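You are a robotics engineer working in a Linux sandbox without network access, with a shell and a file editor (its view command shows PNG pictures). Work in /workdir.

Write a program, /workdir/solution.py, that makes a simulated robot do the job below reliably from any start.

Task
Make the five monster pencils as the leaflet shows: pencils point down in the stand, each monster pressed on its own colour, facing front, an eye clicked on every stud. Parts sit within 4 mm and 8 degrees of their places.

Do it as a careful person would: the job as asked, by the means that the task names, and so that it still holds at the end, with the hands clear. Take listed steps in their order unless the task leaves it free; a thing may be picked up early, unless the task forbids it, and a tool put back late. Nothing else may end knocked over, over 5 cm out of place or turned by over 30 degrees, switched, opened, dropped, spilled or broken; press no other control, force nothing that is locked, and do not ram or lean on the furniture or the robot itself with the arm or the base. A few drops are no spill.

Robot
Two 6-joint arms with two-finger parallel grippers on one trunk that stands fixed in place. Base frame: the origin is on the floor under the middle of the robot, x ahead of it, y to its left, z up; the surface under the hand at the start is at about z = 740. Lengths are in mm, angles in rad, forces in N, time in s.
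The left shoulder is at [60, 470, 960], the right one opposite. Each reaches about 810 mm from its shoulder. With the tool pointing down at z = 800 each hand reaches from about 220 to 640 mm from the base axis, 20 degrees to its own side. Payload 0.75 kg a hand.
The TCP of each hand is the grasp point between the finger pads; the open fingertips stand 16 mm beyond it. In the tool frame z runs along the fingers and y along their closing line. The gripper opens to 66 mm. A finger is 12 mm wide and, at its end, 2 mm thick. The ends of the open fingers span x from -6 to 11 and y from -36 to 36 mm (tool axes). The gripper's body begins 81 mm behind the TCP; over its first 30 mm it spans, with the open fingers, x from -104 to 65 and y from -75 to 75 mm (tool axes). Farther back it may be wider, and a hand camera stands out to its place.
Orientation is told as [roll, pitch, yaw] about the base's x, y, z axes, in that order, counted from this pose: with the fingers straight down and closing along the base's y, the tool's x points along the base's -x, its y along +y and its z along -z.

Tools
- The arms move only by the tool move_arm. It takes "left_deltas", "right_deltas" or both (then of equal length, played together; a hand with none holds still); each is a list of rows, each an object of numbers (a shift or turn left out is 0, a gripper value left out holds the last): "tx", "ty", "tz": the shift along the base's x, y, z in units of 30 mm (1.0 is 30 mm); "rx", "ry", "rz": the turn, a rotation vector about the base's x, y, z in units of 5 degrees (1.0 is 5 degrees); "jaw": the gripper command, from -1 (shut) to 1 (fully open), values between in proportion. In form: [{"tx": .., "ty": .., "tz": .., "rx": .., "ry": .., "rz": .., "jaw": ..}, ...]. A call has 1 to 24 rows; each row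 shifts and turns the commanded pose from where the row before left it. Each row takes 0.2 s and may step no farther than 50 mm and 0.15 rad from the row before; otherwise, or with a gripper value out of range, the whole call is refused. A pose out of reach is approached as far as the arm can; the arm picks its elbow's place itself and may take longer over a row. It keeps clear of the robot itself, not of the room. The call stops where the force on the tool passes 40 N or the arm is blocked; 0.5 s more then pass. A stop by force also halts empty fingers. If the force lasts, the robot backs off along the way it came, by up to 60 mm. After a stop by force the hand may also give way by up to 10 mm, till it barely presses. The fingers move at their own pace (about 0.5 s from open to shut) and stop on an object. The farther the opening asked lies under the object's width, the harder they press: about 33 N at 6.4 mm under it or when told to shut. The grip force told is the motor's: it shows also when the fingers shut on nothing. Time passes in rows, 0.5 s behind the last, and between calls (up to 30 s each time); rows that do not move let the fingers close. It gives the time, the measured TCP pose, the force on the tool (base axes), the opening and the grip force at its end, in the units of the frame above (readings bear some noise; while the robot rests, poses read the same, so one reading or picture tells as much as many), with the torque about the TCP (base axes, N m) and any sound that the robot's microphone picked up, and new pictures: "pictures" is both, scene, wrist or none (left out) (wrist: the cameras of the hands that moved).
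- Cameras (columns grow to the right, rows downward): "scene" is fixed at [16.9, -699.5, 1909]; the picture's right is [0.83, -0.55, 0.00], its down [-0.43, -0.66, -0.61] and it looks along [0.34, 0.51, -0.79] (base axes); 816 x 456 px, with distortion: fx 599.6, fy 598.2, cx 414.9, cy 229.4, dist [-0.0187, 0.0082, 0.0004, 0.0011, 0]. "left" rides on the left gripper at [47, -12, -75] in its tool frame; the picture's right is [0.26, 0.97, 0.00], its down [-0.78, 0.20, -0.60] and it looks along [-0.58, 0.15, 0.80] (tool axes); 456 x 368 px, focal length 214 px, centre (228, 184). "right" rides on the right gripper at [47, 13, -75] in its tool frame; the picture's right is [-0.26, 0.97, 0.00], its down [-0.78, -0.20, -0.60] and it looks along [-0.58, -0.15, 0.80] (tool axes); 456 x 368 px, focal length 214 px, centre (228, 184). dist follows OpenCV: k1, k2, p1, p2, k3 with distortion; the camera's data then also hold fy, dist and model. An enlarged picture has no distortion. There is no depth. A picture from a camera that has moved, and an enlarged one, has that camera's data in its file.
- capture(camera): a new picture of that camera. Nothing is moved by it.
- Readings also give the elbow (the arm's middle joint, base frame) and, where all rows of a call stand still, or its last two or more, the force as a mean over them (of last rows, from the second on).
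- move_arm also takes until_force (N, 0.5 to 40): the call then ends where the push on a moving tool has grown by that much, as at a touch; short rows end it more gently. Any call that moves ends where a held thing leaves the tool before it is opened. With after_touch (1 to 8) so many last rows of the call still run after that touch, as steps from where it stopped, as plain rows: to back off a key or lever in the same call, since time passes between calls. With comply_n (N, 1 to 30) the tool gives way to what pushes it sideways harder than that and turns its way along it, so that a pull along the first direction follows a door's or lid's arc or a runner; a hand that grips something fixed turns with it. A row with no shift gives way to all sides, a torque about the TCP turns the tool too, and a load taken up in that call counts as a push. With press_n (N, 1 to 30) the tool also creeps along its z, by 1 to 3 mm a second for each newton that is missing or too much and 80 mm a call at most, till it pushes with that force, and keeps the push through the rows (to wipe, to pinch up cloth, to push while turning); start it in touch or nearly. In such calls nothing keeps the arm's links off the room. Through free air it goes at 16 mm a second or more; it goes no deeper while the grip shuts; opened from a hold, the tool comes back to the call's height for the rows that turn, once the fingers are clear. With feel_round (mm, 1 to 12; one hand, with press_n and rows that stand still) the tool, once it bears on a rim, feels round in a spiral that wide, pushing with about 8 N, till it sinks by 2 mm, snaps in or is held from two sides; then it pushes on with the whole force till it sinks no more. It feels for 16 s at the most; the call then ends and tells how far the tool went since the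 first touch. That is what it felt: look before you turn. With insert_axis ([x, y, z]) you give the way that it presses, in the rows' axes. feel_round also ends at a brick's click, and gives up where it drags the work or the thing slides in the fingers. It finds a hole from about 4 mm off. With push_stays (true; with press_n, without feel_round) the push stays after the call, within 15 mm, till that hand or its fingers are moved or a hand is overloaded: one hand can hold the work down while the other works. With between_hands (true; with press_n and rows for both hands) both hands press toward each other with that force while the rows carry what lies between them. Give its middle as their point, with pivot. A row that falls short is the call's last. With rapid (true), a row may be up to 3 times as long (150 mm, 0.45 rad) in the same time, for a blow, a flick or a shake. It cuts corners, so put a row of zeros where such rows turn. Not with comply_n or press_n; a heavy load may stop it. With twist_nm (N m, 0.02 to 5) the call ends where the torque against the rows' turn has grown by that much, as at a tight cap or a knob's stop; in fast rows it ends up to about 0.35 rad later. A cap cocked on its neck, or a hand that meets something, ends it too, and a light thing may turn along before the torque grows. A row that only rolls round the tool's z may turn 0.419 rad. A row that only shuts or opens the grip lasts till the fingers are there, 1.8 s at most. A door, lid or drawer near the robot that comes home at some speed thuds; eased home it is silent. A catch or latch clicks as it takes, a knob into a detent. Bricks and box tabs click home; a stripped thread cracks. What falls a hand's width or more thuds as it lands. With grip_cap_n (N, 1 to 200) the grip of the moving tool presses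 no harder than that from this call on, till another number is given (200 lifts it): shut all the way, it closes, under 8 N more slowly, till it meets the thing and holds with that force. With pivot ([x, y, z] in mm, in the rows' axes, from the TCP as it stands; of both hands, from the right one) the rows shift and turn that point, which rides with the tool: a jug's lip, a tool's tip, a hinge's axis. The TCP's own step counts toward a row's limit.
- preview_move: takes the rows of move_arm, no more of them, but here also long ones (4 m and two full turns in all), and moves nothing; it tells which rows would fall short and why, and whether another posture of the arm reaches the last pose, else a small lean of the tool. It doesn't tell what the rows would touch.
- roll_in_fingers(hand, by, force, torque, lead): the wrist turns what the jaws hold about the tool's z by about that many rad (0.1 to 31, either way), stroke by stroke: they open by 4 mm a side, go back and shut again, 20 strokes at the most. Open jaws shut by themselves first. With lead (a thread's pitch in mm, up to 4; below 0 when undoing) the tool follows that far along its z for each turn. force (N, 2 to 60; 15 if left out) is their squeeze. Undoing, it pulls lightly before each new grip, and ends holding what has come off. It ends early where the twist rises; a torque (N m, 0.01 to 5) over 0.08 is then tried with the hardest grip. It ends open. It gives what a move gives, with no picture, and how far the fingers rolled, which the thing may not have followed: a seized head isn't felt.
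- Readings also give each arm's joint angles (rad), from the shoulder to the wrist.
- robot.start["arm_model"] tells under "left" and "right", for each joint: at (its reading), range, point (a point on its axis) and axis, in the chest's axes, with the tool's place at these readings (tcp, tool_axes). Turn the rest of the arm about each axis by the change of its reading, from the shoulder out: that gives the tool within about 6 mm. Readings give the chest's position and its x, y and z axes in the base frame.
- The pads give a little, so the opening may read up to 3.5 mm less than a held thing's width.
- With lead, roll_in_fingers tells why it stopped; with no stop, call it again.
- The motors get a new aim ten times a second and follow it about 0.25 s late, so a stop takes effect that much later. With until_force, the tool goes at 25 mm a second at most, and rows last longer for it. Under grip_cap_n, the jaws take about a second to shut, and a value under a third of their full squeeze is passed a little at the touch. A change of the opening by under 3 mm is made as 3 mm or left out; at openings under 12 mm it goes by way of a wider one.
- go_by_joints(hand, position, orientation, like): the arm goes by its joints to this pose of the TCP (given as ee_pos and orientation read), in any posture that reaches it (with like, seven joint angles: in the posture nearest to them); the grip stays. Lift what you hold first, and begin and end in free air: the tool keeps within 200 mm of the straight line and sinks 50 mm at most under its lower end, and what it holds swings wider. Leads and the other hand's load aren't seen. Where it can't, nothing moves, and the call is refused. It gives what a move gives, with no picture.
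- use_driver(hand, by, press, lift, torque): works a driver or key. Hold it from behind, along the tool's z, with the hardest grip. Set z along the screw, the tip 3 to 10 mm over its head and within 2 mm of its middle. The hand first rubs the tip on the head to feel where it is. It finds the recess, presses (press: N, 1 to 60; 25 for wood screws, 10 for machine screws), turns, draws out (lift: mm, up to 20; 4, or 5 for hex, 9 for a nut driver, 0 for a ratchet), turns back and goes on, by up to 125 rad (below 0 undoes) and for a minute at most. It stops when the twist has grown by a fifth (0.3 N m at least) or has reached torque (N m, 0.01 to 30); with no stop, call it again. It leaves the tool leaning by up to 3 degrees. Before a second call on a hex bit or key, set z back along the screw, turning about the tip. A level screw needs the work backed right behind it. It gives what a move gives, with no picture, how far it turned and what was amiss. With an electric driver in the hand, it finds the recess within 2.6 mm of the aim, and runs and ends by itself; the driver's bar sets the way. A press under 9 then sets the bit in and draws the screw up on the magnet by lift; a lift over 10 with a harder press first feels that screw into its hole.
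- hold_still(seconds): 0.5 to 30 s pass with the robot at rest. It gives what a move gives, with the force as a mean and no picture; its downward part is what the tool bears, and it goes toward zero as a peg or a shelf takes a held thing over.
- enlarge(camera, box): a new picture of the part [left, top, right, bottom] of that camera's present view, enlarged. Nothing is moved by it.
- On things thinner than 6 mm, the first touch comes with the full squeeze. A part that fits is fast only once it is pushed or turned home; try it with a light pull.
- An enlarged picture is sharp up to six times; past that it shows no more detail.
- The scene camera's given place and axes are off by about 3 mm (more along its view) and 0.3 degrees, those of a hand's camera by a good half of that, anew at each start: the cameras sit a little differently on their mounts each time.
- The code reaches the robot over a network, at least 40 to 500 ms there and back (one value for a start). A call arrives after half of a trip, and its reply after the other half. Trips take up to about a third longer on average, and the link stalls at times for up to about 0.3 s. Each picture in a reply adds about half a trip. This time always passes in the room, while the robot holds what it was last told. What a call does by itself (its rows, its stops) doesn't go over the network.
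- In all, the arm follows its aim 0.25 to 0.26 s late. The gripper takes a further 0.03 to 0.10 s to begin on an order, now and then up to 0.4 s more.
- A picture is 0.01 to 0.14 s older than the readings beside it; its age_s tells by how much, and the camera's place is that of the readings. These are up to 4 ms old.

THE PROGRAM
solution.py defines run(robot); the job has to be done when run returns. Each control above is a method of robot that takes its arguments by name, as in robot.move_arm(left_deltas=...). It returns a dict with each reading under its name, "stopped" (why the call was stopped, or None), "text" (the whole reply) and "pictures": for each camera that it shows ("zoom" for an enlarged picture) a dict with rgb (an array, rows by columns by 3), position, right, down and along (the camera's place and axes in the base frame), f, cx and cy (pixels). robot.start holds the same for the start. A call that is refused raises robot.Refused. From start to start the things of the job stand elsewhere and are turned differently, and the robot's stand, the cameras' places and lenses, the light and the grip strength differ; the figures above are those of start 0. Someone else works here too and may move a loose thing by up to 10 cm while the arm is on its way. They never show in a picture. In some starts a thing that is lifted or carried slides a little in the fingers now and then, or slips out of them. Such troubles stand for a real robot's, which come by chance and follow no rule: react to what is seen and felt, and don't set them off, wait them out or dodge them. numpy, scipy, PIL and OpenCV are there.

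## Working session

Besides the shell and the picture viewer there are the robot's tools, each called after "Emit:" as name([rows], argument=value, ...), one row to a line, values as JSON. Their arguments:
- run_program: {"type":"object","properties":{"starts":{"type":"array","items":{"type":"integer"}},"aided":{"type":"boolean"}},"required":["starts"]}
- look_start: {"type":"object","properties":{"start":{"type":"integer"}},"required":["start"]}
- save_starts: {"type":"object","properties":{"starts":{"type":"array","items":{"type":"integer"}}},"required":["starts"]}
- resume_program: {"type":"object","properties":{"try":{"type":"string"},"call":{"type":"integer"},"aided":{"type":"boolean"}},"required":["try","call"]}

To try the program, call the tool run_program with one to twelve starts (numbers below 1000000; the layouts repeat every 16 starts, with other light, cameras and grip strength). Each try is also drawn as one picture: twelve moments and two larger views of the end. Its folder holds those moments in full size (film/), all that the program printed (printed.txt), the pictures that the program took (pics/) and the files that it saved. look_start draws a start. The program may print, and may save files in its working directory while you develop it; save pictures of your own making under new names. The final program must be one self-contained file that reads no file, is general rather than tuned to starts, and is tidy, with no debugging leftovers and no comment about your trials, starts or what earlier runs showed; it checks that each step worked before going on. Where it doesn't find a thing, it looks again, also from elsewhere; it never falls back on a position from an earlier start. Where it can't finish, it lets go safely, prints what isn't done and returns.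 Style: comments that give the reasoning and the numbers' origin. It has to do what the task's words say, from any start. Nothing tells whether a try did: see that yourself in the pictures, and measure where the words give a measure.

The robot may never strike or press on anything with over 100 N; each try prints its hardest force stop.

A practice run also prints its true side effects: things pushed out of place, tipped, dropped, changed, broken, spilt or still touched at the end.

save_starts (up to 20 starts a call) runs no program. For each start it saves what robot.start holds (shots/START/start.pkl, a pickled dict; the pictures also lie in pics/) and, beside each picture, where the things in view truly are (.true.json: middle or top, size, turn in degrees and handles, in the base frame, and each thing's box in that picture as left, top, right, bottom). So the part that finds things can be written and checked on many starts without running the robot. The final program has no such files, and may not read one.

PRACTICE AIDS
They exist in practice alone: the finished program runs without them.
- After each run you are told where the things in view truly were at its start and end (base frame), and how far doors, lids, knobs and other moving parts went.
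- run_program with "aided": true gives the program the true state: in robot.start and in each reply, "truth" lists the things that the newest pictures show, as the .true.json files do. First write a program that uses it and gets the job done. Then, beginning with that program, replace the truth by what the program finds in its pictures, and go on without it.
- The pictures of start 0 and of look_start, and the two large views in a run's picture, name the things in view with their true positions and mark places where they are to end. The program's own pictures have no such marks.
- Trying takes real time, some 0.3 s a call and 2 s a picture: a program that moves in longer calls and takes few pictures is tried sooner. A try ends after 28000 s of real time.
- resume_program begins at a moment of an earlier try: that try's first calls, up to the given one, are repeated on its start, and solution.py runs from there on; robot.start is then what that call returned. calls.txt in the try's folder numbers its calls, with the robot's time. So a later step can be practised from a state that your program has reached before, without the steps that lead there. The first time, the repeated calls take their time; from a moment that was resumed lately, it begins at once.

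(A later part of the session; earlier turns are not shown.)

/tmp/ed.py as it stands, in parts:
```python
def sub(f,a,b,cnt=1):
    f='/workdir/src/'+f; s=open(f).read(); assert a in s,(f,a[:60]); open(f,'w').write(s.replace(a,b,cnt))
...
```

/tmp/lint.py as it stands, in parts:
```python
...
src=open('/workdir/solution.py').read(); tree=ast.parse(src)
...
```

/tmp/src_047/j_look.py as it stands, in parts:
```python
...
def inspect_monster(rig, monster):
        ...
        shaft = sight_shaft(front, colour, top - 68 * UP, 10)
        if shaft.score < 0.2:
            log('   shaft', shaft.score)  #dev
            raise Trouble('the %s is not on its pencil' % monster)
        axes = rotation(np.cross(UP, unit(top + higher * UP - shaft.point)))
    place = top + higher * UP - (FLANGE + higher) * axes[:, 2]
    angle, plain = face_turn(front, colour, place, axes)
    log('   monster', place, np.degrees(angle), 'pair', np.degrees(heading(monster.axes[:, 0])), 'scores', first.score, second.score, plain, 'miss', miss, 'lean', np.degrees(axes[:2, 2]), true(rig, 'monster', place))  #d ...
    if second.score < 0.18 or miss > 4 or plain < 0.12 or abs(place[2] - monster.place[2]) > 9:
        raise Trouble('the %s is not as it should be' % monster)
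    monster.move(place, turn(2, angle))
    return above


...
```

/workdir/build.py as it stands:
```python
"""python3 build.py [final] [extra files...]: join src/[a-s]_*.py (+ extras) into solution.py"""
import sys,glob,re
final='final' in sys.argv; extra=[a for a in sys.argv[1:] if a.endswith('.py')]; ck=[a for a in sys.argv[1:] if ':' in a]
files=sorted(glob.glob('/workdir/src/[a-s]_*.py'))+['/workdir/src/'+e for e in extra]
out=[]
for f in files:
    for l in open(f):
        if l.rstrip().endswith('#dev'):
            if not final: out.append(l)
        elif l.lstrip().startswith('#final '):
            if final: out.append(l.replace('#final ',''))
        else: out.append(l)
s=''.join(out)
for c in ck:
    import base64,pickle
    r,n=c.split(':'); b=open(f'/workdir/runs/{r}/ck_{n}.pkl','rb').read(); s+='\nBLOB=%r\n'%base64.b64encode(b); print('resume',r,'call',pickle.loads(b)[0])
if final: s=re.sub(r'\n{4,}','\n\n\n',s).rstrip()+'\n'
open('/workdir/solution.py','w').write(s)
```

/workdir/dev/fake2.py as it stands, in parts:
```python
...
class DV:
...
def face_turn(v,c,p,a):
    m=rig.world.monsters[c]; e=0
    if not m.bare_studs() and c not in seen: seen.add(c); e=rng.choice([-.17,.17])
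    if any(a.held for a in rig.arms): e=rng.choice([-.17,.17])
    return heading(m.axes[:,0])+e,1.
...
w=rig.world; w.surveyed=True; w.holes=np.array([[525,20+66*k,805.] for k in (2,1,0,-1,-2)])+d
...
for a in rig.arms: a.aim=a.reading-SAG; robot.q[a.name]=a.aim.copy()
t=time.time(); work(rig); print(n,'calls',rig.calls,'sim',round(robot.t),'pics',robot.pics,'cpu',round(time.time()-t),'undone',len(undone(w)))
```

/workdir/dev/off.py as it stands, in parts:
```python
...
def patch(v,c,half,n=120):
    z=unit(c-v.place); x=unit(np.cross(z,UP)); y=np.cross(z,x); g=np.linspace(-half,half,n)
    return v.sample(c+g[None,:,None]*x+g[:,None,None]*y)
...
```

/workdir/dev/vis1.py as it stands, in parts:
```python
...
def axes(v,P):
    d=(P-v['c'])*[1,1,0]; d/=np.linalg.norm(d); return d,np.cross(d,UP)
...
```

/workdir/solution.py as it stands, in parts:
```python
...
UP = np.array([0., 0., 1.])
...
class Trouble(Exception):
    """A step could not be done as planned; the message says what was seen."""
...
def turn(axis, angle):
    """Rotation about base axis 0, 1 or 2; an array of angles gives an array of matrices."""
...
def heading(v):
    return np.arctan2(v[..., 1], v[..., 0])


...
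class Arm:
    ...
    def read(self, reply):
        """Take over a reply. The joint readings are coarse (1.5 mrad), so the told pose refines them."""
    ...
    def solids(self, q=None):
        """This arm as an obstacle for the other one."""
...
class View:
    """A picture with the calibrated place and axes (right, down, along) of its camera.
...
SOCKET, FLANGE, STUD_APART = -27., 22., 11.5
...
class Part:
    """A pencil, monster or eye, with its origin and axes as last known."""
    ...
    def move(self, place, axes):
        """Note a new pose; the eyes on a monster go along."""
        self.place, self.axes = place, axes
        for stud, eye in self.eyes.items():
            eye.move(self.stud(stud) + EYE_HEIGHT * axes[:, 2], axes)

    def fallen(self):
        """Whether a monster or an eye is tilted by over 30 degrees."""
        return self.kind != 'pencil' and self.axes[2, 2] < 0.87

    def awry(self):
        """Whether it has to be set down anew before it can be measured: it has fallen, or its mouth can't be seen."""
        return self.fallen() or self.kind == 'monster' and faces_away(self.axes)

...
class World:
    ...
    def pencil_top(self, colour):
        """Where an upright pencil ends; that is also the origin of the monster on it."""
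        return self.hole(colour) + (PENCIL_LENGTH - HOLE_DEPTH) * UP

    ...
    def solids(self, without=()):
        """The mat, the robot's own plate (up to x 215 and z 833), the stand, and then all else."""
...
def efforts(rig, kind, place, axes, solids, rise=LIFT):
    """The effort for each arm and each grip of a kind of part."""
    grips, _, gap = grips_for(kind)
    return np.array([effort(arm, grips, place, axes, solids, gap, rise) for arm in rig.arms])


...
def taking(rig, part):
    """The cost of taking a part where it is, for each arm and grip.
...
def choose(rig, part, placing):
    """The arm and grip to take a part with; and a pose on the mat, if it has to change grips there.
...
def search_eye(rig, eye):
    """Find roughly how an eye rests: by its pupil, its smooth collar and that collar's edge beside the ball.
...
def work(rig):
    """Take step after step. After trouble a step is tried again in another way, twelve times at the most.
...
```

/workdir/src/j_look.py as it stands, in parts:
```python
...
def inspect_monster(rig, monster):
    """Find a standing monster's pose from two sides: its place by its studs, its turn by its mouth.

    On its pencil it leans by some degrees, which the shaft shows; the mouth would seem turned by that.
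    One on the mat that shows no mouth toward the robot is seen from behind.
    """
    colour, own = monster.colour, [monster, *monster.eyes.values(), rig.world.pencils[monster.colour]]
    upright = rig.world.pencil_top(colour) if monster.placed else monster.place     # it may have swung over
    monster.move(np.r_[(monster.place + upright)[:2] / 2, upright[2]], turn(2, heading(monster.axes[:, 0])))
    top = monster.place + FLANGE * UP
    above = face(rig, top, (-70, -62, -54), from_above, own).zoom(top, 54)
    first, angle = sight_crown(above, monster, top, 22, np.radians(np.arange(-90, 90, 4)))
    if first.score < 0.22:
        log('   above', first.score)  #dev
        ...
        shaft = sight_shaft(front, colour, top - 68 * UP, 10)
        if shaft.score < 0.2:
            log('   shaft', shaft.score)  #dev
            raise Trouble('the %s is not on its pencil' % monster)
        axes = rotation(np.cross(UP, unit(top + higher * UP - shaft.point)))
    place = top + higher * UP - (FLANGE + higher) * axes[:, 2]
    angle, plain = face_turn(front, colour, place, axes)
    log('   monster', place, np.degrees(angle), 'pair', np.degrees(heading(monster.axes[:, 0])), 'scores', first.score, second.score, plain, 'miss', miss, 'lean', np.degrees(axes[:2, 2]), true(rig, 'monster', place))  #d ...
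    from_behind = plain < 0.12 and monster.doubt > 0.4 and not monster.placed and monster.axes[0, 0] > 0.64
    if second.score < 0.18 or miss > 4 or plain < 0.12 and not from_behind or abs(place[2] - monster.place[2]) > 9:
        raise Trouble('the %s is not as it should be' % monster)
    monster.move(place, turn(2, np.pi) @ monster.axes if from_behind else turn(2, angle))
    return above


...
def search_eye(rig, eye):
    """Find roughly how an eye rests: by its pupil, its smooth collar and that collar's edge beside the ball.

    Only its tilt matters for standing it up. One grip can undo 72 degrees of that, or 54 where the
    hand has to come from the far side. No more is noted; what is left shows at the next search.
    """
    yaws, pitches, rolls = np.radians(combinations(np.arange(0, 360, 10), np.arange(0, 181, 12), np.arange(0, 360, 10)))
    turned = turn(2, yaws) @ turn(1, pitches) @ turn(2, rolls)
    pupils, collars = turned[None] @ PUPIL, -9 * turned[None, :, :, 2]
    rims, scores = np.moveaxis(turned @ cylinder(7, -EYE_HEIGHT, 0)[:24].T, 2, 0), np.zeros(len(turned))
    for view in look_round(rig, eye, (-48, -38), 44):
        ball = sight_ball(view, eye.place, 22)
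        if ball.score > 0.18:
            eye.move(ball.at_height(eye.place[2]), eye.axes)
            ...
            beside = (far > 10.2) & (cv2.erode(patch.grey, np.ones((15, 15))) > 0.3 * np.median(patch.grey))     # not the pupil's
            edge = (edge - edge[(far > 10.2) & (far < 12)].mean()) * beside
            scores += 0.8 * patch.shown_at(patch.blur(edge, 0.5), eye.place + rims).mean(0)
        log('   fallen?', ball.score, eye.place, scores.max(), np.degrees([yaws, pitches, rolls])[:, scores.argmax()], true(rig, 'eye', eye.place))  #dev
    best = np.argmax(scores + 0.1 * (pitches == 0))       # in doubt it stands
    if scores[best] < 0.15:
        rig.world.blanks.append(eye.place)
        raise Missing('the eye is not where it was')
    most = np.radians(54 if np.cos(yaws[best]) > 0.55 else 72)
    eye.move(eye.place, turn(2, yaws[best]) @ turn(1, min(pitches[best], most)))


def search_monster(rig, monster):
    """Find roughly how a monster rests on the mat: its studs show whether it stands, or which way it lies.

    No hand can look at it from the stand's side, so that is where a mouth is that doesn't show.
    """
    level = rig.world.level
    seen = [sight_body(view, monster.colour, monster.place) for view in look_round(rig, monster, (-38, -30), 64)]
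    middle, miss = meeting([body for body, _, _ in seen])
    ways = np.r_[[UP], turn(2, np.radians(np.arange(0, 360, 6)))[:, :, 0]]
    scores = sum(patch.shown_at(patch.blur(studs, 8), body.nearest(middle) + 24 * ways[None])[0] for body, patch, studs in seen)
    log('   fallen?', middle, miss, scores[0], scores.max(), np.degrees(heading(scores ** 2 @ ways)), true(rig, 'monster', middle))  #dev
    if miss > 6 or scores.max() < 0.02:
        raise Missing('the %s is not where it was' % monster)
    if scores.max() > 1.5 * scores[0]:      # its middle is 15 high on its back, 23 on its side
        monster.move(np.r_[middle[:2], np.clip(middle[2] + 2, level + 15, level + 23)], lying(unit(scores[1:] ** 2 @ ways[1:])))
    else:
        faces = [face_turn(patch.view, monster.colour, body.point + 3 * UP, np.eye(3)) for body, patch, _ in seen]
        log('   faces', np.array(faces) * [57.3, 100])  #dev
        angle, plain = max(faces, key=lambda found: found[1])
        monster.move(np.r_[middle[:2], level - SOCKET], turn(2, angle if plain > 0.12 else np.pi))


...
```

```bash
cd /workdir; cat > /tmp/e11.py <<'E'
exec(open('/workdir/dev/ed.py').read())
sub('j_look.py','''    from_behind = plain < 0.12 and monster.doubt > 0.4 and not monster.placed and monster.axes[0, 0] > 0.64
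    if second.score < 0.18 or miss > 4 or plain < 0.12 and not from_behind or abs(place[2] - monster.place[2]) > 9:
        raise Trouble('the %s is not as it should be' % monster)
    monster.move(place, turn(2, np.pi) @ monster.axes if from_behind else turn(2, angle))
''','''    if second.score < 0.18 or miss > 4 or plain < 0.12 or abs(place[2] - monster.place[2]) > 9:
        raise Trouble('the %s is not as it should be' % monster)
    monster.move(place, turn(2, angle))
''')
sub('j_look.py','''    One on the mat that shows no mouth toward the robot is seen from behind.
''','')
sub('j_look.py','''    most = np.radians(54 if np.cos(yaws[best]) > 0.55 else 72)
    eye.move(eye.place, turn(2, yaws[best]) @ turn(1, min(pitches[best], most)))''','''    for most in np.radians([72, 54, 36]):
        eye.move(eye.place, turn(2, yaws[best]) @ turn(1, min(pitches[best], most)))
        if taking(rig, eye).min() < 8:
            break''')
sub('j_look.py','''    Only its tilt matters for standing it up. One grip can undo 72 degrees of that, or 54 where the
    hand has to come from the far side. No more is noted; what is left shows at the next search.
''','''    Only its tilt matters for standing it up. One grip can undo 72 degrees of that, or less where no
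    hand can lean so far. No more is noted; what is left shows at the next search.
''')
sub('j_look.py','''    else:
        faces = [face_turn(patch.view, monster.colour, body.point + 3 * UP, np.eye(3))''','''    else:       # its place is 9 over its outline's middle; any lower, and the pale mat would pass for a mouth
        faces = [face_turn(patch.view, monster.colour, body.point + 9 * UP, np.eye(3))''')
E
python3 /tmp/e11.py; python3 build.py final; python3 /tmp/lint.py; cp solution.py /tmp/final_050.py; rm -rf /tmp/src_050; cp -r src /tmp/src_050
cat > /tmp/chk.py <<'E'
import pickle,numpy as np
exec(open('/tmp/final_050.py').read())
def load(run):
    vs=[]
    with open('/workdir/runs/%s/views.pkl'%run,'rb') as f:
        while True:
            try: d=pickle.load(f)
            except EOFError: break
            if d['tag'].startswith('search'):
                v=View.__new__(View); v.__dict__.update(d); vs.append(v)
    return vs
class W: level=776+SOCKET; blanks=[]
class R: world=W
vs=load('049_start259'); G=[((329,23),180),((331,183),109),((308,185),224),((331,183),109),((311,183),230),((331,183),122)]
for k,((x,y),t) in enumerate(G):
    look_round=lambda *a: vs[7*k:7*k+3]
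    m=Part('monster','green',np.array([x,y,776.])); search_monster(R,m); print(t,np.degrees(heading(m.axes[:,0])).round()%360,m.awry(),flush=True)
E
timeout 60 python3 /tmp/chk.py; sed -n 1,200p dev/fake2.py | cut -c1-200 | head -70
```

```text
unused top run
180 180.0 True
109 110.0 False
224 222.0 True
109 109.0 False
230 228.0 True
122 122.0 False
"""kinematic smoke test without vision: python3 dev/fake.py layout"""
import sys,os
exec(open('/workdir/dev/off.py').read()); os.chdir('/tmp'); OUT=open('/tmp/fake%s.txt'%sys.argv[1],'w',buffering=1)
n=int(sys.argv[1]); d=np.r_[SHIFT[n%16],0]
class Fake:
    class Refused(Exception): pass
    def __init__(s):
        s.start=pickle.load(open(f'/workdir/shots/{n%16}/start.pkl','rb')); s.t=0; s.pics=0; s.gap={'left':66,'right':66}; s.q={}
    def move_arm(s,**k):
        r={'stopped':None,'text':''}
        for a in rig.arms:
            q=s.q.setdefault(a.name,a.reading.copy()); rows=k.get(a.name+'_deltas',[]); assert len(rows)<=24
            p,R=a.chain(q)[2:]
            for row in rows:
                t=30*np.array([row.get(x,0) for x in('tx','ty','tz')]); w=np.radians(5)*np.array([row.get(x,0) for x in('rx','ry','rz')]); assert norm(t)<50 and norm(w)<0.15,(t,w)
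                p=p+t; R=rotation(w)@R; s.t+=.2
                for _ in range(3):
                    _,_,p0,R0=a.chain(q); q=q+np.linalg.solve(a.jacobian(q),np.r_[p-p0,turn_between(R0,R)])
                if 'jaw' in row:
                    g=(row['jaw']+1)*33
                    if g<1:
                        part=min(rig.world.parts(),key=lambda P:norm(P.place-p)); g={'pencil':6,'monster':38,'eye':17.3}[part.kind]
                    s.gap[a.name]=g
            s.q[a.name]=q; x=s.__dict__.setdefault('x'+a.name,q+SAG); x=np.clip(x,q+SAG-PLAY/2,q+SAG+PLAY/2); s.__dict__['x'+a.name]=x
            _,_,p,R=a.chain(x)
            r.update({a.name+'_joint angles':np.insert(x,2,0),a.name+'_ee_pos':p,a.name+'_orientation':Rotation.from_matrix(R@DOWNWARD).as_euler('xyz'),a.name+'_finger_gap':s.gap[a.name],a.name+'_forc
            if a.held and rows and a.held.place[2]>900:
                z=(p+R@a.grip.at)[2]
                if z<{'monster':931,'eye':957,'pencil':0}[a.held.kind] and norm((p[:2]-rig.world.holes[:,:2]),axis=1).min()<30: r['text']='heard: snap'
        s.t+=.7; r['time']=s.t; return r
robot=Fake(); rig=Rig(robot,World()); _log=log; log=lambda *a: None if a[0]=="    >>" else _log(*a)
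class DV:
    def __init__(s,a): p,R=a.pose(); s.place=p+R@a.mount[0]; robot.pics+=1
def zoom(a,point,half):
    at,l=a.pixel(a.local(point))
    if (at<0).any() or (at>a.lens[2]).any(): raise Trouble('camera does not face')
    m=np.minimum(at,a.lens[2]-at).min()/l
    if m<14: log('MARGIN',m)
    return DV(a)
Arm.zoom=zoom; Arm.picture=lambda a:None; Arm.view=lambda a,p:DV(a); Rig.kept=lambda s,v:v
S=lambda v,g:Sighting(v.place,g,1.); sight_foot=lambda v,m:S(v,m.place+SOCKET*UP)
sight_seated=lambda v,m,k,r:S(v,m.eyes[k].place); sight_ball=sight_pupil=lambda v,g,r:S(v,g); sight_stud=sight_top=sight_shaft=lambda v,c,g,r:S(v,g); sight_crown=lambda v,m,g,r,t=0:(S(v,g),0.)
seen=set()
def face_turn(v,c,p,a):
    m=rig.world.monsters[c]; e=0
    if not m.bare_studs() and c not in seen: seen.add(c); e=rng.choice([-.17,.17])
    if any(a.held for a in rig.arms): e=rng.choice([-.17,.17])
    return heading(m.axes[:,0])+e,1.
real_lean=sight_lean; leaned=set()
def sight_lean(rig,m):
    r=real_lean(rig,m)
    if m.colour in leaned: return r*0
    leaned.add(m.colour); return turn(2,rng.uniform(-3,3))[:,0]*0.08
inspect_pencil=lambda *a:None; checkpoint=lambda *a:None
def inspect_eye(rig,e): face(rig,e.place,(-75,-67,-59),from_above,[e]).zoom(e.place,36); e.known=True; e.move(e.place,turn(2,heading(e.axes[:,0])))
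class Mosaic:
    def __init__(s,v,c,*a): s.c=c; s.at=np.zeros((1,1,2))
    ring=blur=lambda *a:1; grey=0
    def best(s,x): return s.c,1
def survey_again(*a): pass
class Imprint:
    def __init__(s,a,at,k): s.centre=at; s.view=DV(a)
    def since(s,e): return np.zeros(3),1.,1.
w=rig.world; w.surveyed=True; w.holes=np.array([[525,20+66*k,805.] for k in (2,1,0,-1,-2)])+d
old=ck('023_start7','pencils').world; w.fixtures=[f+np.r_[d-[-100,0,0],np.zeros(13)] for f in old.fixtures[:1]]
for c in COLOURS:
    w.pencils[c].move(np.array([507.,TP[c],767])+d,lying(old.pencils[c].axes[:,2] if 0 else np.array([1.,0,0]))); w.monsters[c].move(np.array([*TM[c][:2],792.])+d,turn(2,np.radians(TM[c][2]+90))); w.p
    p=w.pencils[c]; w.fixtures+=[solid(p.place+p.axes@[11,0,al],(8,22,7),0,p.axes) for al in(-42,48)]+[solid(w.pegs[c]-20*UP,(0,0,20),4)]
rng=np.random.default_rng(n)
for i,xy in enumerate([(432,-120),(432,-172),(432,-223),(432,-276),(377,-145),(377,-199),(377,-250),(377,-302)]): w.eyes.append(Part('eye','white',np.r_[xy,758.7]+d,turn(2,rng.uniform(-3,3) if i==n%8 
```

```bash
cd /workdir; head -12 dev/off.py | cut -c1-200; cat > /tmp/chk2.py <<'E'
import sys; sys.argv=['x','8']; src=open('/workdir/dev/fake2.py').read()
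exec(src[:src.index('class DV')]); real=dict(sight_ball=sight_ball,Mosaic=Mosaic)
exec(src[src.index('class DV'):src.index('t=time.time(); work(rig)')]); globals().update(real); log=lambda *a: None
vs=[]
with open('/workdir/runs/049_start262/views.pkl','rb') as f:
    while True:
        try: d=pickle.load(f)
        except EOFError: break
        if d['tag'].startswith('search'):
            v=View.__new__(View); v.__dict__.update(d); vs.append(v)
look_round=lambda *a: vs[:3]
e=w.eyes[0]; e.move(np.array([340,123,757.7]),np.eye(3)); search_eye(rig,e)
pl=efforts(rig,'eye',w.pencil_top('orange')+32*UP,np.eye(3),w.solids([e,w.monsters['orange']]),32)
print(e.place,np.degrees(np.arccos(e.axes[2,2])),e.fallen(),choose(rig,e,pl)[2][0])
E
python3 build.py; (timeout 170 python3 dev/fake2.py 0 > /tmp/smoke.txt 2>&1 &) ; timeout 40 python3 /tmp/chk2.py; python3 build.py final; cmp solution.py /tmp/final_050.py && echo same
python3 /tmp/lint.py; python3 -c "
import ast;s=open('/workdir/solution.py').read();ast.parse(s);g={};exec(s,g);print('run' in g, max(map(len,s.splitlines())), len(s.splitlines()))"
grep -n -i "#dev\|#final\|log(\|pickle\|open(\|truth\|trial\|start [0-9]\|earlier run\|debug" solution.py; sed -n 1,30p solution.py
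```

```text
"""offline: load a survey run and calibrate"""
import os,sys,pickle; os.environ['LOGF']='/dev/null'; exec(open('/workdir/solution.py').read()); OUT=sys.stdout
sys.path.insert(0,'/workdir/dev'); from u import grid
class FakeRobot:
    def __init__(s,n): s.start=pickle.load(open(f'/workdir/shots/{n%16}/start.pkl','rb'))
def survey_of(run):
    D=pickle.load(open(f'/workdir/runs/{run}/D.pkl','rb')); rig=Rig(FakeRobot(int(run.split('start')[1])),World()); shots=[]
    for name,reading,rgb,mount,lens,truth in D:
        arm=rig.arms[name=='right']; arm.mount=arm.told_mount=mount; arm.lens=lens; arm.reading=reading
        v=arm.view(dict(rgb=rgb,f=lens[0],cx=lens[1][0],cy=lens[1][1])); v.truth=truth; shots.append((arm,reading,v))
    return rig,shots
def mk(d):
[336.7  95.  757.7] 54.0 True [360.  180.  758.7]
same
unused top run
True 130 2462
738:            shade = np.log(layer + np.float32(20))
903:    shade = np.log(top.rgb[..., 0] + 20)
972:    round_edge = mosaic.rim(np.log(mosaic.grey + 20), norm(mosaic.offsets(14), axis=2) < EYE_RADIUS, 1, 0.01)
1020:    shade = np.log(patch.grey + 20)
1044:    white = undyed * ramp(filled - np.log(np.percentile(patch.grey, 90) + 20), -1.2, -0.8)
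1859:        shade = np.log(self.grey + 20)
"""Make the five monster pencils: pencils into the stand, monsters onto them, eyes onto the studs.

Lengths are in mm, angles in rad unless a name or comment says degrees, all in the base frame.
"""
import itertools
from collections import defaultdict
from typing import NamedTuple

import cv2
import numpy as np
from scipy.sparse import coo_matrix
from scipy.sparse.csgraph import connected_components
from scipy.spatial.transform import Rotation

# ---------------------------------------------------------------- geometry

UP = np.array([0., 0., 1.])
DOWNWARD = np.diag([-1., 1., -1.])      # the tool's axes where its orientation reads [0, 0, 0]
norm = np.linalg.norm


class Trouble(Exception):
    """A step could not be done as planned; the message says what was seen."""


class Missing(Trouble):
    """A thing is not where it was last seen."""


class Unseen(Trouble):
```

```bash
cd /workdir; for i in $(seq 85); do pgrep -f "dev/fake2.py" >/dev/null || break; sleep 2; done; cat /tmp/smoke.txt | tail -8; grep -c "^==" /tmp/fake0.txt; grep "TROUBLE\|Traceback\|Not done" /tmp/fake0.txt | head; grep "^==" /tmp/fake0.txt | tail -2; cmp solution.py /tmp/final_050.py && echo same
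```

```text
The five monster pencils are made.
0 calls 1309 sim 3631 pics 261 cpu 159 undone 0
38
== check_finished purple monster time 3502.1 failures 0
== check_finished green monster time 3572.5 failures 0
same
```

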